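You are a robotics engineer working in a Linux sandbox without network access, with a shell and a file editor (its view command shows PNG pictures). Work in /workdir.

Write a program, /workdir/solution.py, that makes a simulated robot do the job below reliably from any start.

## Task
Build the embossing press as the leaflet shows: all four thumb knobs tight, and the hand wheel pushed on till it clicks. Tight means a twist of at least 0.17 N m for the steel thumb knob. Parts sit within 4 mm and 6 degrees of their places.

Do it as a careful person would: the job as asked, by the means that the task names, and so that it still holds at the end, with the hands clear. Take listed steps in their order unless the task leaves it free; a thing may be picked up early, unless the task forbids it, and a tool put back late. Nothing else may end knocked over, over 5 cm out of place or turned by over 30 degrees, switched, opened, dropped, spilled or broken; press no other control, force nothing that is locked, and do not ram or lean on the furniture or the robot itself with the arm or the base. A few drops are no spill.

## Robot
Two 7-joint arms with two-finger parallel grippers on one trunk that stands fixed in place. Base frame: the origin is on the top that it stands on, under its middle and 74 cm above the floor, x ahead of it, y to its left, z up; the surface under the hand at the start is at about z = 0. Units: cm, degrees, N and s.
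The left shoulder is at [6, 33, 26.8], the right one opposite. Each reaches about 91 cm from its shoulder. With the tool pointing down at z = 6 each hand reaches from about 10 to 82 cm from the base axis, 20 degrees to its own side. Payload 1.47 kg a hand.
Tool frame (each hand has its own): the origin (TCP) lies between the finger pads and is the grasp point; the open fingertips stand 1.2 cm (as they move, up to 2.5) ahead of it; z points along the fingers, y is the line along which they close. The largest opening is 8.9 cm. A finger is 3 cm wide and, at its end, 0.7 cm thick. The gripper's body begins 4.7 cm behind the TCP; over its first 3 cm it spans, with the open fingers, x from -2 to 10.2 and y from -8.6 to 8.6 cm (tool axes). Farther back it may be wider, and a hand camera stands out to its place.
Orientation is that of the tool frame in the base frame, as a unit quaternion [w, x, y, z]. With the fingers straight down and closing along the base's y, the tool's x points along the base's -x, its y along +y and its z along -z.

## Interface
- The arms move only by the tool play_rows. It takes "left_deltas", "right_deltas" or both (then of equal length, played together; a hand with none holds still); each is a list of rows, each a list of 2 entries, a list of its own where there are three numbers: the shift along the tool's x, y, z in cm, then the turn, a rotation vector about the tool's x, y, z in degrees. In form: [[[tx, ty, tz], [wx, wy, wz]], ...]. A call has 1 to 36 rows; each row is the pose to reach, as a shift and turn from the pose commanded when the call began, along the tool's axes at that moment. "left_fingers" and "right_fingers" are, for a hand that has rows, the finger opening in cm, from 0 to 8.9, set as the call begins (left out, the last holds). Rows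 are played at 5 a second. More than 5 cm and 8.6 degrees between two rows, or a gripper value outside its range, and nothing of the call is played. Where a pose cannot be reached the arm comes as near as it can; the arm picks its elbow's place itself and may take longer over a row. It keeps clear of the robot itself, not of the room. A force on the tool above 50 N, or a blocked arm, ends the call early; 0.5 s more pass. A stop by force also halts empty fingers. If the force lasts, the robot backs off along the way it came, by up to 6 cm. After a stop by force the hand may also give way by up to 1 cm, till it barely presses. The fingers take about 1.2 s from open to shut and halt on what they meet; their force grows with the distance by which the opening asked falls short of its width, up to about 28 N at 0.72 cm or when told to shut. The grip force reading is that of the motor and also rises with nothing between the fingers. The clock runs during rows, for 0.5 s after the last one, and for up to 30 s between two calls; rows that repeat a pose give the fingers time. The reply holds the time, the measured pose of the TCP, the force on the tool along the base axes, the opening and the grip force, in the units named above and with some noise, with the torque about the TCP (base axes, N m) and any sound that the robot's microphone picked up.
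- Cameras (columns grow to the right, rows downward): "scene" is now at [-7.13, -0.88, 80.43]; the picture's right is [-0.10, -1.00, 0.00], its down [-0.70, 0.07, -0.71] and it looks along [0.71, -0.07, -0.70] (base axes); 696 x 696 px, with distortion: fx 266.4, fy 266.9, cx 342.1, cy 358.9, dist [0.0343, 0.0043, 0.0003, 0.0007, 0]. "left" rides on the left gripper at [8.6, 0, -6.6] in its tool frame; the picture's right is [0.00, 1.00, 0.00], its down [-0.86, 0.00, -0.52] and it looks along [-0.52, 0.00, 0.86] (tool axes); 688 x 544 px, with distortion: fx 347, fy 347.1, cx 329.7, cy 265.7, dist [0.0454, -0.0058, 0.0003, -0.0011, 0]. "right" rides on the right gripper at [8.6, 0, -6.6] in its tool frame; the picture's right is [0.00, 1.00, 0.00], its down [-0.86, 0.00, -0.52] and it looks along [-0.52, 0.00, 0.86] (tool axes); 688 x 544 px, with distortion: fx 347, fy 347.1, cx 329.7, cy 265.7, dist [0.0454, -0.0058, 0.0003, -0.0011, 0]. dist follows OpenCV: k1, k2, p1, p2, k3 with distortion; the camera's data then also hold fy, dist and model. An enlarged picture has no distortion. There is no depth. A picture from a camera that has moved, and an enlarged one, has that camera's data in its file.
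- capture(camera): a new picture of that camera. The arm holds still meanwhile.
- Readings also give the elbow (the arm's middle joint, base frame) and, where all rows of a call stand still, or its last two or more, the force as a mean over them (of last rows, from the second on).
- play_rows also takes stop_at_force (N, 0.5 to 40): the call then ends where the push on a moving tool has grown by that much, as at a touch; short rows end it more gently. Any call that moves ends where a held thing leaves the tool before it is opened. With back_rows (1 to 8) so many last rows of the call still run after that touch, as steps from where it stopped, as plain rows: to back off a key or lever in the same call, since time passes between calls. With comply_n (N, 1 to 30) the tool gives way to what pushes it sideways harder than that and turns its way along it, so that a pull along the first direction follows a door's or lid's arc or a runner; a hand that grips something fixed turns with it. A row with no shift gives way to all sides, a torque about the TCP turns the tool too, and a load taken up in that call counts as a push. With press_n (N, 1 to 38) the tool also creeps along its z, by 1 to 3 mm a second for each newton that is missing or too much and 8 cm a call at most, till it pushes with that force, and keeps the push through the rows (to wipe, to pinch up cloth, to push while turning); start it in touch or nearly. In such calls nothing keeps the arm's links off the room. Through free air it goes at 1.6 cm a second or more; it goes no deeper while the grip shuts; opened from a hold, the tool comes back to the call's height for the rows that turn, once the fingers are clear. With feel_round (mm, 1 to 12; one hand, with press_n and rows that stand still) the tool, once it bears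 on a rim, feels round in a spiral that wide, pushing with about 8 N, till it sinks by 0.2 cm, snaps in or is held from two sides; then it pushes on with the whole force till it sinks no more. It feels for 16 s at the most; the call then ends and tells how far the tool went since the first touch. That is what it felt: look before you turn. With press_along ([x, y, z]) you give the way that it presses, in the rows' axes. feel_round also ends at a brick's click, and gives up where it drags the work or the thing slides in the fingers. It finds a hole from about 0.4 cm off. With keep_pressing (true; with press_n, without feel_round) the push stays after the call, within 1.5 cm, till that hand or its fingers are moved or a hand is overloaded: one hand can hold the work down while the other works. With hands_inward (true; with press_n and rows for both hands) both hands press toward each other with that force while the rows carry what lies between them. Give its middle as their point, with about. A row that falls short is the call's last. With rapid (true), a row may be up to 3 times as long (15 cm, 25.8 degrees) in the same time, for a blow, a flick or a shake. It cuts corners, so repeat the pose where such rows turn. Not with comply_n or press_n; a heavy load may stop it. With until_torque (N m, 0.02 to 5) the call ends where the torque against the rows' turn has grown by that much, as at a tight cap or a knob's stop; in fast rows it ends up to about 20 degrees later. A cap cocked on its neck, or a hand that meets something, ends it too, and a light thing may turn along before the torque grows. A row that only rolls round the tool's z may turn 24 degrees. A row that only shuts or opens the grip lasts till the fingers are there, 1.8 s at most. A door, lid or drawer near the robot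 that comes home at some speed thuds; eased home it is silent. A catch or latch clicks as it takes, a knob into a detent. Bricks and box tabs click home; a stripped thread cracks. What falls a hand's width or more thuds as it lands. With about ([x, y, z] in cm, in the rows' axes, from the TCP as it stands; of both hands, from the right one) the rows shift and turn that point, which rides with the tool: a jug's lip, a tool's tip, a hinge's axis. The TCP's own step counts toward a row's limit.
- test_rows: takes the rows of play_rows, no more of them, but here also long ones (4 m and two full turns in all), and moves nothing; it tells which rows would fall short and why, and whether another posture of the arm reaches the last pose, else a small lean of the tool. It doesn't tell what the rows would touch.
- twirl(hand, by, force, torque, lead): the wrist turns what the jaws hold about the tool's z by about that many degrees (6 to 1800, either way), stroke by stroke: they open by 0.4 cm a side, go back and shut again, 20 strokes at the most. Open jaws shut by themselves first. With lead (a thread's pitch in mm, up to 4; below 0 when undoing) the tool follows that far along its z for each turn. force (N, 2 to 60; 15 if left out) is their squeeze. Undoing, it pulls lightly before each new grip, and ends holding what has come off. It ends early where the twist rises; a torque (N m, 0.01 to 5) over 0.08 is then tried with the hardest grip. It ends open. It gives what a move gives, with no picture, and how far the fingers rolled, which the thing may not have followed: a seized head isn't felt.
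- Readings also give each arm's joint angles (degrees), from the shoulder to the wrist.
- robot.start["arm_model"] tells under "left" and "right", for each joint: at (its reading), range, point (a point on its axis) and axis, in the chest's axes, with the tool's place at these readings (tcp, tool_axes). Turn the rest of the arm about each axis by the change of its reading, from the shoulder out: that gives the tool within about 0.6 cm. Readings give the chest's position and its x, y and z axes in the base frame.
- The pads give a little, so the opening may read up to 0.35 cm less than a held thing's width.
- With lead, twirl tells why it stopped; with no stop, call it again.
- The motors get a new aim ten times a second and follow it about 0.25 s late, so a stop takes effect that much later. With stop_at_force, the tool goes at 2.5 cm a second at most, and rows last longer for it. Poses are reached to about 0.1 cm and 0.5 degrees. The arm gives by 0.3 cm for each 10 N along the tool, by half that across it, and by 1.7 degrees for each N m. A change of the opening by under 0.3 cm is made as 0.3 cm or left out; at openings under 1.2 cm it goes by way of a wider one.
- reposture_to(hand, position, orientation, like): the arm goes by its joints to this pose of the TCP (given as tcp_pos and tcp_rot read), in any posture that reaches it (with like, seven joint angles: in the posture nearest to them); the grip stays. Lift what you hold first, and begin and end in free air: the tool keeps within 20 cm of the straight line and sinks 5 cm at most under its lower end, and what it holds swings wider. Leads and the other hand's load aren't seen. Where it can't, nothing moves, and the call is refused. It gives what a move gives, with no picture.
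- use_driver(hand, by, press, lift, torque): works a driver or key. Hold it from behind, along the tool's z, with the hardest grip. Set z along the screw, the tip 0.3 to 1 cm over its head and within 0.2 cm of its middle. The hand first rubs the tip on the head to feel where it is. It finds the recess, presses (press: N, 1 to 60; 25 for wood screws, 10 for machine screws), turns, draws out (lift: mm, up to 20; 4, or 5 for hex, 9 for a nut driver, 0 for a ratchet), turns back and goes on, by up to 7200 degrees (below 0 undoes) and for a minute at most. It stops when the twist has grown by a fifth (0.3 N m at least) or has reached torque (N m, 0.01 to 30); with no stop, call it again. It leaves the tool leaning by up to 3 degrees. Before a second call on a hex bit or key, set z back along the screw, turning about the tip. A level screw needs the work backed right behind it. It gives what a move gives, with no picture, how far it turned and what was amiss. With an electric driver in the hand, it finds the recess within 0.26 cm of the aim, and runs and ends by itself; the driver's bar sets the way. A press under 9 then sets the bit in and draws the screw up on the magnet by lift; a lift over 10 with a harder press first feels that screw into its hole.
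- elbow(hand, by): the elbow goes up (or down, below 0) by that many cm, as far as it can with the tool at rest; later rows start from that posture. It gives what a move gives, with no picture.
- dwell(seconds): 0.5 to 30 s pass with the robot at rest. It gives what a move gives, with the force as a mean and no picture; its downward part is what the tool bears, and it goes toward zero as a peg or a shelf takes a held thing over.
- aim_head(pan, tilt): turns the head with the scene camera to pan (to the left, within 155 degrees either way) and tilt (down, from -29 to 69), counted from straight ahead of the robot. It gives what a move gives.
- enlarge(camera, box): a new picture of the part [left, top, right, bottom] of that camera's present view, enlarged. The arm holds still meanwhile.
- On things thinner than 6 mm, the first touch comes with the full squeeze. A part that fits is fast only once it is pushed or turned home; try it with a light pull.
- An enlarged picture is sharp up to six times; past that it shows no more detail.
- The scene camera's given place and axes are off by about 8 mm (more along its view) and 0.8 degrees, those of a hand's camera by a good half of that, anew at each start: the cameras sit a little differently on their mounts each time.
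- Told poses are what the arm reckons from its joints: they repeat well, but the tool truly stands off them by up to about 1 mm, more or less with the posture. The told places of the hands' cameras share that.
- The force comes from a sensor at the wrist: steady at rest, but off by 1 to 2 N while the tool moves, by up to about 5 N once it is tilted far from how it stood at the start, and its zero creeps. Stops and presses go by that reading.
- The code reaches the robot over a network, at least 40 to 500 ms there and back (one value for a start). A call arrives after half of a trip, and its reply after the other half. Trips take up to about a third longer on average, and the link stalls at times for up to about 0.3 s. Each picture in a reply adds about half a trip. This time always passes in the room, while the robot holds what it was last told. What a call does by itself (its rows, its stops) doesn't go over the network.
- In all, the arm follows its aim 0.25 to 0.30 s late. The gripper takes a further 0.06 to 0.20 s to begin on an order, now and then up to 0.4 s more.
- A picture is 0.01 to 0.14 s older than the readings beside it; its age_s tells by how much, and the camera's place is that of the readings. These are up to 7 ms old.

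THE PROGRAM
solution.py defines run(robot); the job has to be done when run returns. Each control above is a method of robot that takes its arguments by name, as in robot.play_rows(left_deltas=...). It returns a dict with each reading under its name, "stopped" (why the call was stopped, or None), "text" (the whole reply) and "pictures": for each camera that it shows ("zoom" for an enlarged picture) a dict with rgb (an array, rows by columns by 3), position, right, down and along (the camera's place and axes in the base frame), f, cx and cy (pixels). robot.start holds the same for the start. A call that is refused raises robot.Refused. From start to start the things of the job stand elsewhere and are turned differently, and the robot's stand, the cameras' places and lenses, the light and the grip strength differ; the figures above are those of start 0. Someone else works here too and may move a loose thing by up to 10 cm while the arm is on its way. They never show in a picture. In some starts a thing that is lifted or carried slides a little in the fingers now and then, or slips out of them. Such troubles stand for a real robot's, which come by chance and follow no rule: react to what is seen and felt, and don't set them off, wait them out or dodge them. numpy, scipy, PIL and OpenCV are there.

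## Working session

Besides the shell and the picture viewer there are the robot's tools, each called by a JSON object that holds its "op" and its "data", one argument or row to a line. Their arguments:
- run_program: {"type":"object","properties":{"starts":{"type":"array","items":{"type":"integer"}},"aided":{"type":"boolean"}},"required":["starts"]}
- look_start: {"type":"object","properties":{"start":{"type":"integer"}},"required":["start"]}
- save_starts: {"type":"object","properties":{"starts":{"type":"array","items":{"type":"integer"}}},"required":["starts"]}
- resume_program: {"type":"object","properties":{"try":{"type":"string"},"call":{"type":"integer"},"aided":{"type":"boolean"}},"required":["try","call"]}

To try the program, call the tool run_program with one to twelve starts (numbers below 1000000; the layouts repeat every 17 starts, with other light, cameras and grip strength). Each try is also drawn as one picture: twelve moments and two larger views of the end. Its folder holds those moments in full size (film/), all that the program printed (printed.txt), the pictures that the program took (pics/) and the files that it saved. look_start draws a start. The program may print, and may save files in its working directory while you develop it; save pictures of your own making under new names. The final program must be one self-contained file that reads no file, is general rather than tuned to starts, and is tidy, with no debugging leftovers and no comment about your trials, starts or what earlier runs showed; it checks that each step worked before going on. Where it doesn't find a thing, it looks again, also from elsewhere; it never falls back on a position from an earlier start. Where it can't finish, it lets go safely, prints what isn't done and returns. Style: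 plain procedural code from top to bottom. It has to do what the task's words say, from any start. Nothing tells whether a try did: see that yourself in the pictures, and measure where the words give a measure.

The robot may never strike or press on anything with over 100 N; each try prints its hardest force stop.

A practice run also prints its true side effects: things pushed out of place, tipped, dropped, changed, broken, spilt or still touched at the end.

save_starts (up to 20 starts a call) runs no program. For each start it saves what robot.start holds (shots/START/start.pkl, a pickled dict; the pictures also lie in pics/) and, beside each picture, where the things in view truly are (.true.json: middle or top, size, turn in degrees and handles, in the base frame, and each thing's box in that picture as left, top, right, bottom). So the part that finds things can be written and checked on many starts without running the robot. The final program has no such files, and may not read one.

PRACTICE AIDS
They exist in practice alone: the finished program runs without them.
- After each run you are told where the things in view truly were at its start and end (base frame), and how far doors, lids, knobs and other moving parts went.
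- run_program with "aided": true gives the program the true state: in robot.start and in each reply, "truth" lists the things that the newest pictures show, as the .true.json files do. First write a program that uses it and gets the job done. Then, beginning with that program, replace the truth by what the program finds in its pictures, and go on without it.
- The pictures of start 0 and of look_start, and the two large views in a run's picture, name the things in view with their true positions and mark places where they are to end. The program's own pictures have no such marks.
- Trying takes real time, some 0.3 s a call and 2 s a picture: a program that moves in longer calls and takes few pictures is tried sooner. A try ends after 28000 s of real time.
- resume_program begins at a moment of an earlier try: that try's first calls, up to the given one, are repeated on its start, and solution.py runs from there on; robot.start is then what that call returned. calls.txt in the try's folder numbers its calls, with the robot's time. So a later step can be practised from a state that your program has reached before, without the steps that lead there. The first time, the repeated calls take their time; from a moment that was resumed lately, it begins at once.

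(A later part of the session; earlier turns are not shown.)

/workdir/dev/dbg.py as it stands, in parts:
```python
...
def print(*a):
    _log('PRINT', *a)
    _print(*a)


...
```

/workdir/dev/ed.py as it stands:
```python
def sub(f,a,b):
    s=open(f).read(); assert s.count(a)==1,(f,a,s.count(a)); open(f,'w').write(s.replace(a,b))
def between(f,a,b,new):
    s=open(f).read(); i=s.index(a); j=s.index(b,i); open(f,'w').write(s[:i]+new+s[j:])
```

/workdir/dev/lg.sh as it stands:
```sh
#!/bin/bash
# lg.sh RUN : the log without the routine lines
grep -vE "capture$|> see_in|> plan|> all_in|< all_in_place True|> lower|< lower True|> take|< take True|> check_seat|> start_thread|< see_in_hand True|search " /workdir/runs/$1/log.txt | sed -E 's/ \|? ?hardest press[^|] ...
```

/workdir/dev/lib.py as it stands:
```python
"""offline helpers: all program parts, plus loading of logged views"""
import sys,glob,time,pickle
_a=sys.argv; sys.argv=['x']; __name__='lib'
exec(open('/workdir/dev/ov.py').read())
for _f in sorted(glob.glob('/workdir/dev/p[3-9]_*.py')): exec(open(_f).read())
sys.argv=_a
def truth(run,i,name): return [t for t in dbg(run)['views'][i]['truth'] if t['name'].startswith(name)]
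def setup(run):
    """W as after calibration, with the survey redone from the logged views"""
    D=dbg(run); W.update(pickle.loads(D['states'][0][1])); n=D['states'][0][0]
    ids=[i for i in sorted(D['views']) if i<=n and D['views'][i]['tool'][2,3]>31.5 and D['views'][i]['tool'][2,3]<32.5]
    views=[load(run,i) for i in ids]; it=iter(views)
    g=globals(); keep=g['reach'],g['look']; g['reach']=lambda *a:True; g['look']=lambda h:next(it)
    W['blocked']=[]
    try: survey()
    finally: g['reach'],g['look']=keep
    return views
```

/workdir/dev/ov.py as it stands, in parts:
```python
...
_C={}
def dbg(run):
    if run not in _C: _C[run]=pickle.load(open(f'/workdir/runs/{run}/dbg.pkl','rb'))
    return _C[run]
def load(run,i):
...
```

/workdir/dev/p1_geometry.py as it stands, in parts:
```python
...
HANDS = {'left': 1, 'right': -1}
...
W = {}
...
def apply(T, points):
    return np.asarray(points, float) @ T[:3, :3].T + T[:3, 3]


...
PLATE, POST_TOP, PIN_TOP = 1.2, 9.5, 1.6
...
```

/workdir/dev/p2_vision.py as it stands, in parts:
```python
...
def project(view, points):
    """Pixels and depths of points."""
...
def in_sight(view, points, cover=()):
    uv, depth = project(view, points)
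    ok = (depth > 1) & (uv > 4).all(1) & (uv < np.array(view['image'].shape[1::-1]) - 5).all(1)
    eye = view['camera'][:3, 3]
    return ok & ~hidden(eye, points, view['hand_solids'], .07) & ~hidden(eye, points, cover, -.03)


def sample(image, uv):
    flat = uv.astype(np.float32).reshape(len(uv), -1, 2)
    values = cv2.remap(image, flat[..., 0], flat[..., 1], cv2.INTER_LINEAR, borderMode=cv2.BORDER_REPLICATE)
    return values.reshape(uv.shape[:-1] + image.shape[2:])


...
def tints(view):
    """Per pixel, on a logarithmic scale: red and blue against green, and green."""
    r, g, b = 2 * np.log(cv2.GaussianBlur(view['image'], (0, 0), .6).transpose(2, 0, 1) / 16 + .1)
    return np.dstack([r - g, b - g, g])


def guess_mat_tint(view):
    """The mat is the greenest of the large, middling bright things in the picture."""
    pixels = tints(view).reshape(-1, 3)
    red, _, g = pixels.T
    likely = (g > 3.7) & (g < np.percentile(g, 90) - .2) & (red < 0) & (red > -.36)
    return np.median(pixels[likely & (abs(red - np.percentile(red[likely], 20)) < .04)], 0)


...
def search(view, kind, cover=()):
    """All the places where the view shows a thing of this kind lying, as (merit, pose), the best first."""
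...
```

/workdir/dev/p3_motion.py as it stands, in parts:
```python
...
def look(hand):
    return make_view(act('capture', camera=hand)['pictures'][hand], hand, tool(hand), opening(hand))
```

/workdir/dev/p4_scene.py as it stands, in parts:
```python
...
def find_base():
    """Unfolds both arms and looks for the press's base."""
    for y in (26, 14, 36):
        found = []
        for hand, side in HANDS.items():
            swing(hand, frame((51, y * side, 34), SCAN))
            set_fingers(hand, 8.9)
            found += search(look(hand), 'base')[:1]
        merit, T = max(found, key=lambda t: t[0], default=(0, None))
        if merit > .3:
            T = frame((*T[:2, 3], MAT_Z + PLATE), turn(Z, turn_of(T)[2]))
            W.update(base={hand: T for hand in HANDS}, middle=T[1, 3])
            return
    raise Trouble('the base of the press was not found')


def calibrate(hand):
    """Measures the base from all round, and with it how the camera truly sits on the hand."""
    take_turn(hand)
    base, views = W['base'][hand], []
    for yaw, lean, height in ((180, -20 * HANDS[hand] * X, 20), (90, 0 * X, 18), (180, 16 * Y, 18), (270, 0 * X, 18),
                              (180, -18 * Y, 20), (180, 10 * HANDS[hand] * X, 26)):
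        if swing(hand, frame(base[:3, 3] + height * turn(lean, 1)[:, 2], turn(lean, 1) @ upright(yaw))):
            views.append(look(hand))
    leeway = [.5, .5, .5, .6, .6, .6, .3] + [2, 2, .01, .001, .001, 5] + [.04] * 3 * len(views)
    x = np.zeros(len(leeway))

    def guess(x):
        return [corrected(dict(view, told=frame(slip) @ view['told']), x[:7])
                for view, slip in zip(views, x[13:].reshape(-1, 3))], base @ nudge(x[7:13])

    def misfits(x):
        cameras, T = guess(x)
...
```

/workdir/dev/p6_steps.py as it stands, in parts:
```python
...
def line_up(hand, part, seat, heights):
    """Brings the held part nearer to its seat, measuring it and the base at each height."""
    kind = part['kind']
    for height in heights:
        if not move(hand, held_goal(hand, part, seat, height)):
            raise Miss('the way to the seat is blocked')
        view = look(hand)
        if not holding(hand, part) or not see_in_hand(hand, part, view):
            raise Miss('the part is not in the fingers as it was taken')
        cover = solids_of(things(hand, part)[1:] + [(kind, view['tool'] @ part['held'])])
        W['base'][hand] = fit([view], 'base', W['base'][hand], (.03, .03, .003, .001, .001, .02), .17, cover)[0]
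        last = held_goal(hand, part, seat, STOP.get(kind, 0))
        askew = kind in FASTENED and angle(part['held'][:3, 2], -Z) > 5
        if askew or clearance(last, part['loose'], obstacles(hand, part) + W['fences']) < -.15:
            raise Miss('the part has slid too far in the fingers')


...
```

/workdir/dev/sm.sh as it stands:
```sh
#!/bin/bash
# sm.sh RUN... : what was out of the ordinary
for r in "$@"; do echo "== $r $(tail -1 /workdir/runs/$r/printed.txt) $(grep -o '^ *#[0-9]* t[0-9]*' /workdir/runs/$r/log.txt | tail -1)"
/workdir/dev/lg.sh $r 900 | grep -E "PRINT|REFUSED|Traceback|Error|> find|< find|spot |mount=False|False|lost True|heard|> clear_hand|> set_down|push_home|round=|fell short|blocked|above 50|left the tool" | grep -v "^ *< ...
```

```bash
cd /workdir/dev; python3 - <<'E'
exec(open('ed.py').read())
sub('p4_scene.py',"""            found += search(look(hand), 'base')[:1]
""","""            view = look(hand)
            W['mat'][hand] = guess_mat_tint(view)
            found += search(view, 'base')[:1]
""")
sub('p4_scene.py','''    """Measures the base from all round, and with it how the camera truly sits on the hand."""''','''    """Measures the base from all round, and with it how the camera truly sits on the hand and how it shows the mat."""''')
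sub('p4_scene.py',"""    leeway = [.5, .5, .5, .6""","""    beside = apply(base, [(x, y, -PLATE) for x in range(-6, 11) for y in (-15, 11.5)])
    W['mat'][hand] = np.median(np.vstack([sample(tints(view), project(view, beside)[0])[in_sight(view, beside)]
                                          for view in views]), 0)
    leeway = [.5, .5, .5, .6""")
E
cat > c6.py <<'E'
exec(open('/workdir/dev/lib.py').read())
import os
for run in sorted(os.listdir('/workdir/runs')):
    if run<'015' or run[:3]=='017': continue
    D=dbg(run); w=pickle.loads(D['states'][-1][1]); W.update(w); o=[]
    for h in HANDS:
        ids=[i for i in sorted(D['views']) if D['views'][i]['hand']==h]
        if len(ids)<7: continue
        g=guess_mat_tint(load(run,ids[0])); views=[load(run,i) for i in ids[1:7]]
        beside = apply(w['base'][h], [(x, y, -PLATE) for x in range(-6, 11) for y in (-15, 11.5)])
        m=np.median(np.vstack([sample(tints(view), project(view, beside)[0])[in_sight(view, beside)] for view in views]), 0)
        o.append(f"{h[0]} ring {m} guess{g-m} old{np.array(w['mat'][h])-m}")
    print(run[4:],*o); _C.clear()
E
python3 c6.py | cut -c1-200
```

```text
start17 l ring [-0.06 -0.15  4.57] guess[-0.  0.  0.] old[-0.  0. -0.] r ring [-0.12 -0.13  4.61] guess[0.   0.   0.01] old[0.01 0.   0.  ]
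start18 l ring [-0.22 -0.01  4.51] guess[-0.    0.    0.02] old[0.03 0.01 0.03]
start22 l ring [-0.15 -0.09  4.58] guess[-0.    0.   -0.14] old[-0.    0.   -0.15] r ring [-0.17 -0.08  4.58] guess[ 0.    0.   -0.16] old[ 0.    0.   -0.15]
start26 l ring [-0.19 -0.06  4.56] guess[-0.    0.01  0.07] old[0.   0.01 0.09] r ring [-0.2  -0.04  4.64] guess[ 0.    0.   -0.19] old[ 0.01  0.01 -0.17]
start29 l ring [-0.11 -0.1   4.38] guess[-0.    0.   -0.01] old[-0.    0.   -0.02] r ring [-0.15 -0.08  4.54] guess[ 0.    0.   -0.12] old[ 0.01  0.   -0.12]
start30 l ring [-0.16 -0.1   4.36] guess[-0.    0.01  0.05] old[0.   0.01 0.04] r ring [-0.17 -0.07  4.47] guess[ 0.    0.   -0.04] old[ 0.    0.   -0.05]
start34 l ring [-0.18 -0.07  4.35] guess[-0.    0.    0.02] old[0.   0.   0.03] r ring [-0.17 -0.08  4.47] guess[ 0.    0.   -0.14] old[ 0.    0.   -0.15]
start35 l ring [-0.16 -0.09  4.53] guess[-0.    0.    0.08] old[-0.    0.    0.07] r ring [-0.18 -0.08  4.68] guess[ 0.    0.   -0.02] old[ 0.01  0.   -0.01]
start36 l ring [-0.19 -0.    4.5 ] guess[ 0.    0.   -0.02] old[0. 0. 0.] r ring [-0.19 -0.    4.66] guess[ 0.    0.   -0.02] old[0.01 0.01 0.  ]
start38 l ring [-0.18 -0.09  4.46] guess[ 0.    0.   -0.02] old[ 0.  0. -0.] r ring [-0.15 -0.09  4.7 ] guess[ 0.    0.   -0.09] old[ 0.    0.   -0.09]
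start43 l ring [-0.23 -0.03  4.35] guess[-0.    0.    0.05] old[0.01 0.01 0.11] r ring [-0.18 -0.05  4.59] guess[ 0.    0.   -0.06] old[ 0.01  0.   -0.04]
start46 l ring [-0.2  -0.06  4.43] guess[-0.    0.   -0.04] old[ 0.    0.01 -0.01] r ring [-0.14 -0.08  4.62] guess[ 0.    0.   -0.23] old[ 0.    0.   -0.23]
start51 l ring [-0.17 -0.07  4.43] guess[-0.    0.   -0.04] old[-0.    0.   -0.03] r ring [-0.16 -0.09  4.47] guess[0.01 0.   0.03] old[0.01 0.   0.02]
start52 l ring [-0.14 -0.09  4.53] guess[-0.    0.   -0.04] old[ 0.    0.   -0.05] r ring [-0.18 -0.06  4.61] guess[ 0.    0.   -0.07] old[ 0.01  0.   -0.04]
start55 l ring [-0.14 -0.15  4.59] guess[-0.  -0.  -0.1] old[-0.   -0.   -0.11] r ring [-0.13 -0.15  4.56] guess[ 0.    0.   -0.03] old[ 0.    0.   -0.04]
start60 l ring [-0.18 -0.1   4.51] guess[-0.    0.   -0.02] old[ 0.    0.01 -0.01] r ring [-0.2  -0.02  4.61] guess[ 0.    0.   -0.13] old[ 0.01  0.01 -0.11]
start63 l ring [-0.21 -0.    4.45] guess[-0.    0.01  0.02] old[0.   0.01 0.03] r ring [-0.18  0.01  4.52] guess[ 0.  -0.  -0.2] old[ 0.01  0.   -0.2 ]
start66 l ring [-0.15 -0.11  4.55] guess[-0.    0.   -0.01] old[-0.    0.   -0.02] r ring [-0.19 -0.05  4.57] guess[ 0.    0.   -0.01] old[0.01 0.01 0.02]
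start68 l ring [-0.09 -0.09  4.45] guess[-0.    0.01  0.08] old[-0.    0.01  0.08] r ring [-0.06 -0.15  4.66] guess[0.   0.   0.01] old[0.   0.   0.01]
start69 l ring [-0.12 -0.11  4.45] guess[-0.    0.   -0.01] old[-0.    0.   -0.01] r ring [-0.1  -0.1   4.72] guess[ 0.   -0.   -0.16] old[ 0.   -0.   -0.17]
start70 l ring [-0.11 -0.1   4.62] guess[-0.    0.   -0.17] old[-0.    0.   -0.17] r ring [-0.21 -0.06  4.8 ] guess[ 0.    0.   -0.05] old[ 0.03  0.01 -0.04]
start71 l ring [-0.12 -0.04  4.55] guess[-0.    0.   -0.04] old[-0.    0.   -0.05] r ring [-0.15 -0.05  4.62] guess[ 0.    0.   -0.04] old[ 0.    0.   -0.05]
start72 l ring [-0.1  -0.1   4.61] guess[-0.    0.   -0.07] old[ 0.    0.   -0.08] r ring [-0.15 -0.07  4.66] guess[ 0.   -0.   -0.06] old[ 0.   -0.   -0.07]
start73 l ring [-0.12 -0.1   4.5 ] guess[-0.    0.01  0.05] old[-0.    0.01  0.04] r ring [-0.22 -0.03  4.49] guess[ 0.    0.   -0.05] old[0.02 0.01 0.  ]
start74 l ring [-0.15 -0.05  4.37] guess[-0.01  0.   -0.06] old[-0.01  0.   -0.07] r ring [-0.08 -0.09  4.49] guess[ 0.    0.   -0.09] old[ 0.    0.   -0.09]
start75 l ring [-0.2  -0.02  4.57] guess[-0.    0.    0.03] old[0.   0.   0.03] r ring [-0.17 -0.02  4.7 ] guess[ 0.    0.   -0.12] old[ 0.01  0.   -0.13]
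start76 l ring [-0.24 -0.04  4.5 ] guess[-0.01  0.   -0.16] old[ 0.02  0.   -0.11] r ring [-0.19 -0.04  4.63] guess[ 0.    0.   -0.06] old[ 0.01  0.01 -0.03]
start77 l ring [-0.15 -0.12  4.34] guess[0.   0.   0.02] old[0.   0.   0.02] r ring [-0.24 -0.07  4.53] guess[ 0.    0.   -0.12] old[ 0.1   0.01 -0.09]
start78 l ring [-0.14 -0.12  4.56] guess[0.   0.   0.05] old[0.   0.   0.04] r ring [-0.23 -0.03  4.57] guess[-0.    0.   -0.14] old[ 0.02  0.01 -0.06]
start80 l ring [-0.14 -0.06  4.92] guess[-0.    0.   -0.02] old[-0.    0.   -0.02] r ring [-0.14 -0.11  4.69] guess[ 0.    0.   -0.17] old[ 0.01  0.   -0.18]
```

```bash
cd /workdir/dev; W=150 ./sm.sh 019_start75 019_start76 019_start78 019_start80 | grep -vE "heard|start_thread|round=|seat \(|find thumb knob S" | sed 's/  */ /g' | head -70; grep leant ../runs/019_start76/log.txt | cut -c1-600; grep -B2 -A5 REFUSED ../runs/019_start68/log.txt | cut -c1-330
```

```text
== 019_start75 calls 626 real 3665 cpu 383 #626 t2041
 < take False lost False seat None
> find feed table STATE 114
 spot [118, 120, 122, 124, 126] feed table share 0.73 [57.98 15.65 1.51] r[0.74 -0.01 1.67] cpu 57
< find seat None [57.98 15.62 1.5] r[0. 0. 1.67] tilt 0 err[0.18 0.22 -0.] tilt 0
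 < check_seat None lost True seat None
> find rubber roller STATE 235
 spot [239, 241, 243, 245, 247] rubber roller share 0.72 [41.47 3.46 8.14] r[-90.47 -0.11 0.13] cpu 66
 < plan pressure block mount=False right w2.2 wide 3.6 tilt 0 held [-0. -0. 2.8] r[-0. 180. 0.] cpu 67
 < take False lost False seat None
> find pressure block STATE 250
 spot [254, 256, 258, 260, 262] pressure block share 0.36 [32.95 -8.63 10.06] r[-41.02 -50.24 76.24] cpu 98
 spot [264, 266, 268, 270, 272] pressure block share 0.36 [24.96 -8.65 2.76] r[95.48 93.97 30.83] cpu 126
 spot [275, 277, 279, 281] pressure block share 0.00 [41.42 11.07 8.69] r[0. 0. -0.05] cpu 155
 spot [283, 285, 287, 289, 291] pressure block share 0.35 [51.39 -3.87 7.56] r[-72.22 -50.43 90.98] cpu 182
 spot [293, 295, 297, 299, 301] pressure block share 0.50 [25.67 -10. 1.9] r[-54.29 -32.44 83.71] cpu 212
 spot [303, 305, 307, 309, 311] pressure block share 0.69 [38.42 2.12 4.93] r[-68.56 70.98 -66.97] cpu 223
 spot [313, 315, 317, 319, 321] pressure block share 0.53 [24.69 -9.69 2.59] r[89.54 91.92 34.25] cpu 244
 spot [323, 325, 327, 329, 331] pressure block share 0.37 [24.96 -8.24 2.51] r[92.38 89.22 36.73] cpu 266
 spot [333, 335, 337, 339, 341] pressure block share 0.00 [41.4 -4.45 8.86] r[-7.64 -7.44 -176.86] cpu 288
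 spot [343, 345, 347, 349, 351] pressure block share 0.69 [25.61 -8.43 3.5] r[-76.54 118.48 -47.91] cpu 290
 spot [353, 355, 357, 359, 361] pressure block share 0.32 [26.14 -7.59 1.79] r[-50.87 -34.6 76.5] cpu 321
 spot [366, 368, 370, 372] pressure block share 0.69 [25.94 -9.65 1.5] r[-65.92 -27.93 93.67] cpu 323
 spot [375, 377, 379, 381, 383] pressure block share 0.45 [25.85 -7.64 1.44] r[30.08 -52.02 -80.47] cpu 350
 spot [386, 388, 390, 392, 394] pressure block share 0.67 [55.09 32.66 1.66] r[1.88 -0.13 0.04] cpu 373
< find seat None [55.09 32.64 1.5] r[0. 0. 0.04] tilt 0 err[0.09 0.14 0.] tilt 0
PRINT The press is built.
== 019_start76 calls 467 real 3028 cpu 59 #467 t1333
 < check_seat None lost True seat None
> find steel roller STATE 107
 spot [111, 113, 115, 117, 119] steel roller share 0.81 [41.63 -6.83 4.75] r[0.26 127.14 127.19] cpu 42
 < check_seat None lost True seat None
 spot [413, 415, 417, 419, 421] thumb knob share 0.87 [44.06 1.06 10.79] r[0.02 0.53 -53.84] cpu 58
PRINT The press is built.
== 019_start78 calls 476 real 3261 cpu 64 #476 t1592
 < check_seat None lost True seat None
> find bridge STATE 282
 spot [286, 288, 290, 292, 294] bridge share 0.76 [41.58 -6.83 10.03] r[1.08 -0.4 179.96] cpu 52
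 < check_seat None lost True seat None
 spot [326, 328, 330, 332, 334] thumb knob share 0.78 [38.95 -14.59 10.81] r[-1.24 0.52 12.13] cpu 55
 < check_seat None lost True seat None
 spot [395, 397, 399, 401, 403] thumb knob share 0.78 [38.91 1.04 10.82] r[0.4 0.02 -10.35] cpu 60
PRINT The press is built.
== 019_start80 calls 477 real 2752 cpu 61 #477 t1409
 < check_seat None lost True seat None
 spot [315, 317, 319, 321, 323] thumb knob share 0.79 [38.77 5.33 10.79] r[-0.47 1.26 49.73] cpu 51
 < check_seat None lost True seat None
 spot [355, 357, 359, 361, 363] thumb knob share 0.80 [43.97 5.35 10.79] r[-1.46 0.47 -44.18] cpu 54
 < check_seat None lost True seat None
> find hand wheel STATE 464
 spot [468, 470, 472, 474, 476] hand wheel share 0.72 [41.64 22.32 8.11] r[-90.03 -1.02 -0.46] cpu 61
PRINT The press is built.
  #405 t1157 l twirl by=1440 force=15 torque=0.25 lead=1.25 -> [44.13  1.06 14.22] rel[ -0.7   0.4 126.3] F[ 0.5 -1.   0.3] M[0.13 0.09 0.01] w3.52 g0.1 j[ -20   23   65  118  -26   54 -175] el[20. 33. 53.] the left upper arm leant on something, up to 18 N | fingers rolled: 970.0 | strokes: 6
  #406 t1218 l twirl by=1440 force=15 torque=0.25 lead=1.25 -> [44.11  1.08 13.93] rel[ -0.6   0.7 125.7] F[ 0.4 -0.9  0.2] M[0.13 0.08 0.01] w3.52 g0.1 j[ -21   24   66  118  -27   54 -175] el[21. 33. 53.] the left upper arm leant on something, up to 6 N | fingers rolled: 900.0 | strokes: 6
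  #494 t1426 l  force=12 deltas=5 -> [54.93 37.79  7.98] rel[ -0.   -0.1 -14.9] F[-0.3 -0.3  0.4] M[ 0.02 -0.04  0.01] w5.48 g19.3 j[  9  17 -15 123   7  41 -25] el[19. 32. 53.] e[0.   0.06 0.01]
  #495 t1428 l  deltas=6 -> [54.88 37.73 21.97] rel[ -0.1  -0.1 -14.9] F[-0.3 -0.3  0.6] M[ 0.04 -0.04  0.  ] w5.48 g19.4 j[ 10   5 -16 113   2  62 -22] el[14. 33. 56.] e[-0.05 -0.01 -0.02]
  REFUSED reposture_to a move was refused: it found no way there; nothing moved
  #496 t1429 l reposture_to position=[48.0, 29.01, 27.0] like=[12.0, -10.55, -6.14, 121.22, -1.2, 69.28, 6.4] orientation=[0.0, 1.0, -0.0, 0.0] -> [47.96 29.02 27.02] rel[ 0.1 -0.2 -0.2] F[ 0.1 -0.1  0.7] M[-0.01  0.03  0.01] w5.48 g19.7 j[ 15 -11  -9 122  -2  69   7] el[ 6. 34. 57.] 
  #497 t1433 l reposture_to position=[41.43, 20.3, 20.07] like=[12.0, 16.23, -33.47, 139.31, 75.38, 106.62, -126.68] orientation=[0.61, 0.61, -0.35, 0.35] -> [41.45 20.32 20.04] rel[-81.  -46.6 -46.5] F[-0.6 -0.2  0.5] M[0.11 0.03 0.11] w5.48 g19.6 j[  10   16  -31  139   75  106 -126] el[19. 34. 54.] 
  #498 t1435 l  deltas=5 -> [41.42 20.33  8.04] rel[-81.  -46.5 -46.6] F[-0.5 -0.1  0.5] M[0.12 0.03 0.1 ] w5.48 g19.6 j[   6   40  -26  132   79  108 -142] el[28. 33. 46.] e[-0.01  0.03 -0.03]
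  #499 l capture
  > see_in_hand 
```

```bash
cd /workdir/dev; for r in 76 69 68 80; do grep -B2 " twirl" ../runs/019_start$r/log.txt | grep -E "^ *#" | sed -E 's/ F\[.* j\[/ j[/; s/by=1440.*1.25//; s/  */ /g' | cut -c1-170 | awk '/twirl/||(NR%1==0)' | grep -v fingers= | head -24; echo; done
```

```text
 #320 t550 l deltas=2 -> [ 38.9 -14.55 14.41] rel[ 0.5 0.7 -177.8] j[ 17 35 48 96 -29 63 -104] el[24. 24. 49.] e[0.03 0.03 0.01]
 #321 t552 l elbow by=8 -> [ 38.93 -14.51 14.36] rel[ 0.4 0.7 -177.9] j[ 31 28 29 97 -16 59 -112] el[20. 22. 50.] 
 #322 t612 l twirl -> [ 38.97 -14.6 14.07] rel[ -1. 0.4 121.5] j[ 16 34 49 97 -29 61 -165] el[24. 24. 49.] fingers rolled: 960.0 | strokes: 6
 #323 t673 l twirl -> [ 39.01 -14.59 13.78] rel[ -0.6 1.2 120.6] j[ 14 36 51 97 -31 61 -165] el[24. 24. 49.] fingers rolled: 900.0 | strokes: 6
 #324 t696 l twirl -> [ 38.93 -14.51 13.74] rel[ -1. -0.5 -71.6] j[ 36 27 22 99 -11 56 -10] el[19. 21. 51.] fingers rolled: 54.0 | strokes: 2 | stopped: the twist at the 
 #349 t733 l deltas=2 -> [ 44.04 -14.54 14.35] rel[ 0.3 -0.2 -173.2] j[ 16 41 48 87 -32 66 -103] el[26. 23. 47.] e[-0.01 0.02 -0.02]
 #350 t735 l elbow by=8 -> [ 44.04 -14.59 14.36] rel[ 0.2 0.2 -173.1] j[ 41 32 13 88 -8 61 -117] el[20. 19. 49.] 
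 #351 t795 l twirl -> [ 44.1 -14.54 13.99] rel[ -0. -1.3 137.2] j[ 21 39 41 86 -28 66 -155] el[25. 22. 47.] fingers rolled: 950.0 | strokes: 6
 #352 t855 l twirl -> [ 44.16 -14.59 13.68] rel[ -0.8 -0.3 126.3] j[ 17 40 46 88 -32 65 -164] el[26. 23. 47.] fingers rolled: 910.0 | strokes: 6
 #353 t877 l twirl -> [ 44.16 -14.54 13.64] rel[ 0.9 0.1 -129.9] j[ 30 35 28 88 -19 62 -68] el[23. 21. 48.] fingers rolled: 63.0 | strokes: 3 | stopped: the twist at the 
 #377 t915 l deltas=2 -> [38.88 1.07 14.36] rel[ 0. 0.2 -165.9] j[ 15 5 30 127 -3 49 -119] el[12. 29. 56.] e[-0.01 0.08 -0.03]
 #378 t976 l twirl -> [38.97 1.02 14.11] rel[ -0. -0.3 163.9] j[ 15 5 30 127 -4 49 -149] el[12. 29. 56.] fingers rolled: 930.0 | strokes: 6
 #379 t1036 l twirl -> [38.96 1.04 13.82] rel[ 0.2 -0.3 163.7] j[ 15 6 30 127 -4 49 -149] el[12. 29. 56.] fingers rolled: 900.0 | strokes: 6
 #380 t1058 l twirl -> [38.96 1.09 13.75] rel[ -0.1 0. -119.5] j[ 19 5 26 127 -3 48 -73] el[12. 28. 56.] fingers rolled: 85.0 | strokes: 3 | stopped: the twist at the wri
 #404 t1096 l deltas=2 -> [44.11 1.11 14.56] rel[ 0.2 0.3 -162.6] j[ 0 14 42 118 -12 52 -114] el[17. 30. 54.] e[ 0.05 0.11 -0. ]
 #405 t1157 l twirl -> [44.13 1.06 14.22] rel[ -0.7 0.4 126.3] j[ -20 23 65 118 -26 54 -175] el[20. 33. 53.] the left upper arm leant on something, up to 18 N | fingers r
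 #406 t1218 l twirl -> [44.11 1.08 13.93] rel[ -0.6 0.7 125.7] j[ -21 24 66 118 -27 54 -175] el[21. 33. 53.] the left upper arm leant on something, up to 6 N | fingers ro
 #407 t1240 l twirl -> [44.11 1.12 13.86] rel[ -0.5 -0.2 -60.1] j[ 7 13 35 119 -9 50 -14] el[16. 29. 54.] fingers rolled: 54.0 | strokes: 2 | stopped: the twist at the wr

 #303 t503 l deltas=2 -> [ 38.68 -14.66 14.31] rel[ 0. 0.4 -177.6] j[ 17 34 48 96 -28 62 -104] el[23. 24. 49.] e[-0.25 0.06 -0.02]
 #304 t504 l elbow by=8 -> [ 38.7 -14.63 14.34] rel[ -0.4 0.5 -177.5] j[ 33 28 27 97 -14 59 -113] el[20. 21. 50.] 
 #305 t566 l twirl -> [ 38.97 -14.61 13.93] rel[ 0.7 -0.1 122.2] j[ 17 36 48 96 -29 63 -164] el[24. 24. 49.] fingers rolled: 960.0 | strokes: 6
 #306 t625 l twirl -> [ 38.99 -14.69 13.46] rel[ -0.3 -1. 121.9] j[ 16 37 50 96 -32 63 -163] el[24. 24. 48.] fingers rolled: 900.0 | strokes: 6
 #307 t648 l twirl -> [ 39.01 -14.6 13.48] rel[ 0.8 0.5 -144.6] j[ 28 30 34 97 -20 59 -76] el[21. 22. 50.] fingers rolled: 63.0 | strokes: 3 | stopped: the twist at the w
 #332 t689 l deltas=2 -> [ 44.11 -14.67 14.35] rel[ -0.3 0. -173.6] j[ 16 42 49 86 -33 67 -103] el[26. 23. 46.] e[-0.01 0.02 0.01]
 #333 t690 l elbow by=8 -> [ 44.09 -14.72 14.37] rel[ -0.3 -0.2 -173.6] j[ 42 32 13 88 -7 61 -118] el[20. 19. 49.] 
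 #334 t750 l twirl -> [ 44.18 -14.66 14. ] rel[ -0.6 -0.6 136.5] j[ 21 38 41 87 -28 64 -156] el[25. 22. 47.] fingers rolled: 950.0 | strokes: 6
 #335 t811 l twirl -> [ 44.13 -14.57 13.63] rel[ -0.4 -0.7 126.5] j[ 18 41 46 87 -32 66 -164] el[26. 23. 47.] fingers rolled: 910.0 | strokes: 6
 #336 t833 l twirl -> [ 44.17 -14.59 13.53] rel[ 0.6 0.1 -137.5] j[ 29 35 29 88 -20 62 -74] el[23. 21. 48.] fingers rolled: 64.0 | strokes: 3 | stopped: the twist at the 
 #360 t872 l deltas=2 -> [38.76 0.88 14.4 ] rel[ -0.5 0.3 -165.5] j[ 16 5 28 126 -3 50 -119] el[12. 29. 56.] e[-0.18 0.05 -0.01]
 #361 t942 l twirl -> [38.96 0.99 13.95] rel[ -0.3 -0.7 163.9] j[ 14 5 30 127 -4 49 -148] el[12. 29. 56.] fingers rolled: 1110.0 | strokes: 7
 #362 t1010 l twirl -> [38.95 1.02 13.49] rel[ 0.5 0.2 -75.8] j[ 12 6 32 127 -5 48 -28] el[13. 29. 55.] fingers rolled: 825.0 | strokes: 7 | stopped: the twist at the wri
 #397 t1069 l deltas=2 -> [43.96 0.97 14.42] rel[ -0.3 0.5 -163.1] j[ 2 14 40 118 -12 52 -115] el[17. 29. 54.] e[-0.15 0.13 -0. ]
 #398 t1129 l twirl -> [44.18 0.95 14.01] rel[ -0.1 -0.6 126.1] j[ -18 23 63 117 -26 55 -175] el[20. 33. 53.] fingers rolled: 970.0 | strokes: 6
 #399 t1189 l twirl -> [44.14 1.01 13.58] rel[ -0.7 -0.1 125.6] j[ -19 23 64 118 -27 54 -175] el[21. 33. 53.] fingers rolled: 900.0 | strokes: 6
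 #400 t1212 l twirl -> [44.14 1.03 13.5 ] rel[ -0.2 -0.5 -64.3] j[ 8 14 34 119 -10 50 -18] el[17. 29. 54.] fingers rolled: 52.0 | strokes: 2 | stopped: the twist at the w

 #360 t659 l deltas=2 -> [38.72 -4.57 14.42] rel[ -0.3 0.2 -173. ] j[ 4 16 47 117 -15 53 -114] el[17. 28. 54.] e[-0.18 0.12 -0.01]
 #361 t661 l elbow by=8 -> [38.76 -4.62 14.47] rel[ -0.5 0.3 -172.9] j[ 31 12 18 117 -5 52 -121] el[14. 26. 54.] 
 #362 t721 l twirl -> [38.91 -4.63 14.1 ] rel[ -0. -1.1 146.6] j[ 14 15 38 117 -12 52 -156] el[16. 27. 54.] fingers rolled: 940.0 | strokes: 6
 #363 t780 l twirl -> [38.96 -4.66 13.91] rel[ -0.6 -0.3 146.4] j[ 10 15 42 118 -13 51 -155] el[17. 28. 54.] fingers rolled: 900.0 | strokes: 6
 #364 t804 l twirl -> [38.89 -4.65 13.86] rel[ 0.6 0.2 -80.6] j[ 17 14 34 118 -11 51 -24] el[16. 27. 54.] fingers rolled: 98.0 | strokes: 3 | stopped: the twist at the wr
 #389 t844 l deltas=2 -> [44.05 -4.63 14.43] rel[ 0.2 -0.3 -168.6] j[ -2 27 53 108 -25 57 -107] el[22. 29. 52.] e[-0.01 0.03 -0. ]
 #390 t846 l elbow by=8 -> [44.04 -4.66 14.44] rel[ -0.2 -0.2 -168.7] j[ 28 18 19 109 -7 54 -119] el[18. 25. 53.] 
 #391 t905 l twirl -> [44.09 -4.61 14.08] rel[ 0.2 -0.5 151.2] j[ 10 22 39 108 -17 55 -152] el[20. 27. 52.] fingers rolled: 940.0 | strokes: 6
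 #392 t965 l twirl -> [44.1 -4.58 13.75] rel[ -0.7 -0.1 120.2] j[ -5 29 56 109 -29 57 -175] el[23. 30. 51.] fingers rolled: 930.0 | strokes: 6
 #393 t987 l twirl -> [44.12 -4.67 13.75] rel[ -0.1 -0.6 -63.6] j[ 21 20 26 110 -11 53 -12] el[18. 26. 53.] fingers rolled: 55.0 | strokes: 2 | stopped: the twist at the 
 #417 t1025 l deltas=2 -> [38.78 10.96 14.59] rel[ -0.6 0.3 -150.7] j[ 27 -7 7 139 1 48 -118] el[ 7. 32. 56.] e[-0.1 0.02 0.02]
 #418 t1086 l twirl -> [38.94 10.97 14.28] rel[ 0.8 -0.3 168.9] j[ 28 -7 6 139 1 48 -158] el[ 7. 32. 56.] fingers rolled: 940.0 | strokes: 6
 #419 t1146 l twirl -> [38.92 10.94 14.02] rel[ 0.3 -1.4 168.6] j[ 27 -6 7 139 0 48 -158] el[ 7. 32. 57.] fingers rolled: 900.0 | strokes: 6
 #420 t1170 l twirl -> [38.93 10.92 13.89] rel[ 0.6 0.7 -60.4] j[ 19 -6 15 139 2 48 -28] el[ 7. 31. 56.] fingers rolled: 100.0 | strokes: 3 | stopped: the twist at the wr
 #456 t1230 l deltas=2 -> [43.95 11.04 14.44] rel[ 0.2 -0.2 -150.8] j[ 14 0 16 131 0 48 -120] el[11. 30. 56.] e[-0.11 0. -0. ]
 #457 t1289 l twirl -> [44.05 11.03 14.12] rel[ -0.5 1.3 178.7] j[ 14 0 16 132 0 47 -152] el[11. 30. 56.] fingers rolled: 930.0 | strokes: 6
 #458 t1348 l twirl -> [44.05 11. 13.86] rel[ 0.5 0.2 178.2] j[ 14 1 16 131 0 48 -152] el[11. 30. 56.] fingers rolled: 900.0 | strokes: 6
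 #459 t1372 l twirl -> [44.12 11.02 13.8 ] rel[ -0.4 0.1 -63.1] j[ 15 2 15 131 0 48 -33] el[11. 30. 56.] fingers rolled: 100.0 | strokes: 3 | stopped: the twist at the wr

 #305 t520 l deltas=2 -> [38.92 5.35 14.44] rel[ -0.3 0.3 -159.6] j[ 21 -1 19 132 0 49 -120] el[10. 30. 56.] e[-0.08 -0.02 -0.03]
 #306 t582 l twirl -> [38.96 5.32 14.06] rel[ -0.2 -1.2 169.4] j[ 21 0 20 133 -1 48 -150] el[10. 30. 56.] fingers rolled: 930.0 | strokes: 6
 #307 t644 l twirl -> [38.97 5.35 13.88] rel[ -0.5 0.2 169.1] j[ 21 -1 19 134 0 47 -151] el[10. 30. 56.] fingers rolled: 900.0 | strokes: 6
 #308 t668 l twirl -> [38.94 5.31 13.8 ] rel[ 0.4 -0.6 -123.1] j[ 21 -1 20 134 0 46 -83] el[10. 30. 56.] fingers rolled: 84.0 | strokes: 3 | stopped: the twist at the wri
 #346 t730 l deltas=2 -> [44.07 5.45 14.54] rel[ -0.3 0.3 -158.7] j[ 10 7 26 124 -4 50 -120] el[14. 29. 55.] e[-0.07 0.05 -0.01]
 #347 t799 l twirl -> [44.07 5.3 14.16] rel[ -0.4 -0.1 105.9] j[ -39 61 95 119 -63 80 -175] el[29. 45. 41.] fingers rolled: 661.0 | strokes: 9
 #348 t860 l twirl -> [44.17 5.45 13.69] rel[ -0.7 0.4 125.8] j[ -39 29 80 124 -36 56 -173] el[21. 38. 52.] fingers rolled: 880.0 | strokes: 6
 #349 t908 l twirl -> [44.17 5.35 13.42] rel[ -0.4 -1. -53.9] j[ -6 9 43 126 -8 47 -12] el[15. 30. 55.] fingers rolled: 400.0 | strokes: 5 | stopped: the twist at the wri
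 #386 t970 l deltas=2 -> [39.02 20.89 14.55] rel[ -0.4 0.1 -138.7] j[ 40 -17 -20 148 -7 49 -113] el[ 4. 37. 56.] e[ 0.06 -0.02 0.02]
 #387 t1033 l twirl -> [38.92 20.97 14.09] rel[ 0.1 -0.1 141. ] j[ 79 -29 -57 147 -30 53 -175] el[ 8. 45. 54.] fingers rolled: 980.0 | strokes: 6
 #388 t1095 l twirl -> [39.03 20.99 13.85] rel[ 0.1 -0.1 140.2] j[ 80 -29 -59 147 -31 53 -175] el[ 8. 45. 54.] fingers rolled: 900.0 | strokes: 6
 #389 t1118 l twirl -> [38.99 20.97 13.84] rel[ 0.1 0.3 -36.3] j[ 42 -16 -22 148 -8 48 -10] el[ 5. 37. 56.] fingers rolled: 43.0 | strokes: 2 | stopped: the twist at the 
 #413 t1159 l deltas=2 -> [44.12 20.9 14.44] rel[ 0.3 -0.1 -136.6] j[ 24 -7 -6 139 -1 47 -118] el[ 8. 33. 56.] e[-0.04 -0.05 -0.02]
 #414 t1219 l twirl -> [44.11 21. 13.95] rel[ 1.4 -0.5 -177.2] j[ 20 -7 -3 140 0 45 -160] el[ 8. 33. 56.] fingers rolled: 940.0 | strokes: 6
 #415 t1279 l twirl -> [44.08 20.97 13.51] rel[ 0.2 -1. -167.6] j[ 18 -6 -1 140 1 46 -151] el[ 8. 32. 56.] fingers rolled: 890.0 | strokes: 6
 #416 t1303 l twirl -> [44.15 21.01 13.39] rel[ -0.5 0. -44.3] j[ 11 -6 6 140 1 46 -28] el[ 8. 32. 56.] fingers rolled: 115.0 | strokes: 3 | stopped: the twist at the wri
```

```bash
cd /workdir/dev; for r in 70 75; do grep -E "search.* (pressure|rubber)|< survey" ../runs/019_start$r/log.txt | sort -u | cut -c1-900; done
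```

```text
  search 38 pressure block 0.58 [54.9 32.5  1.5] [  0.  -0. 179.]
  search 42 pressure block 0.49 [ 36.2 -21.5   1.5] [ 0.  0. 90.] | 0.49 [ 55.  -28.6   1.5] [ 0. -0.  0.] | 0.29 [ 35.9 -29.    1.5] [ 0. -0. 82.] | 0.21 [41.2 11.3  1.5] [-0.  0. -0.]
  search 42 rubber roller 0.60 [ 37.  -24.6   3.9] [-90.  -0.   0.]
< survey feed table [57.  -5.5  1.5] [  -0.   -0. -180.] ; hand wheel [54.8 37.9  1.5] [ 0. -0. 15.] ; bridge [35.8 25.4  1.5] [0. 0. 0.] ; thumb knob [45.3 29.7  1.5] [-0. -0. -6.] ; thumb knob [45.3 24.1  1.5] [ 0.  0. 14.] ; lower block [ 55.  -16.6   1.5] [   0.    0. -180.] ; thumb knob [45.3 18.5  1.5] [-0.  0. 17.] ; thumb knob [45.2 35.4  1.5] [ 0.  0. 17.] ; feed table [57.   9.5  1.5] [-0.  0.  0.] ; tall block [54.9 26.6  1.5] [-0. -0.  1.] ; steel roller [ 44.  -24.6   3.9] [-90.   0.  -0.] ; tall block [ 55.  -22.6   1.5] [-0. -0.  0.] ; lower block [54.9 20.5  1.5] [ 0. -0.  0.] ; rubber roller [ 37.  -24.6   3.9] [-90.  -0.   0.] ; pressure block [54.9 32.5  1.5] [  0.  -0. 179.] ; gear guard [ 55.  -34.7   1.5] [ 0. -0.  1.] ; pressure block [ 36.2 -21.5   1.5] [ 0.  0. 90.] ; cradle [ 44.  -32.5   1.5] [-0.  0. -0.] ; cradle [ 44.  -16.8   1.5] [-0.  0. -0.] ; cradle [ 3
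  search 37 pressure block 0.43 [55.1 32.7  1.5] [0. 0. 0.] | 0.14 [36.7 10.1  1.5] [-0.  0. 38.]
  search 41 pressure block 0.59 [ 54.8 -28.4   1.5] [  0.  -0. 179.] | 0.44 [ 35.6 -21.4   1.5] [-0. -0. 90.] | 0.38 [41.2 11.5  1.5] [ -0.   0. 179.] | 0.27 [ 35.9 -28.8   1.5] [-0. -0. 82.] | 0.21 [39.5 11.5  1.5] [-0. -0. -0.]
  search 41 rubber roller 0.56 [ 36.9 -24.4   3.9] [-90.   0.  -0.]
< survey hand wheel [55.1 38.   1.5] [ 0. -0. 15.] ; bridge [36.  25.6  1.5] [  -0.    0. -180.] ; feed table [56.9 -5.4  1.5] [  0.  -0. 180.] ; thumb knob [45.5 35.5  1.5] [ 0.  0. 10.] ; lower block [ 54.9 -16.4   1.5] [ 0.  0. -0.] ; thumb knob [45.5 29.9  1.5] [-0.  0. -2.] ; thumb knob [45.5 24.3  1.5] [-0.  0. 16.] ; gear guard [ 54.9 -34.5   1.5] [-0. -0.  2.] ; thumb knob [45.6 18.6  1.5] [-0.  0. -8.] ; feed table [57.2  9.6  1.5] [  -0.   -0. -180.] ; steel roller [ 44.  -24.4   3.9] [-90.  -0.   0.] ; pressure block [ 54.8 -28.4   1.5] [  0.  -0. 179.] ; rubber roller [ 36.9 -24.4   3.9] [-90.   0.  -0.] ; tall block [ 55.  -22.4   1.5] [-0. -0.  1.] ; lower block [55.1 20.6  1.5] [  -0.   -0. -180.] ; tall block [55.1 26.6  1.5] [-0. -0.  0.] ; pressure block [ 35.6 -21.4   1.5] [-0. -0. 90.] ; cradle [ 44.  -32.2   1.5] [-0. -0.  0.] ; cradle [ 44.  -16.5   1.5] [-0. -0.  0
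```

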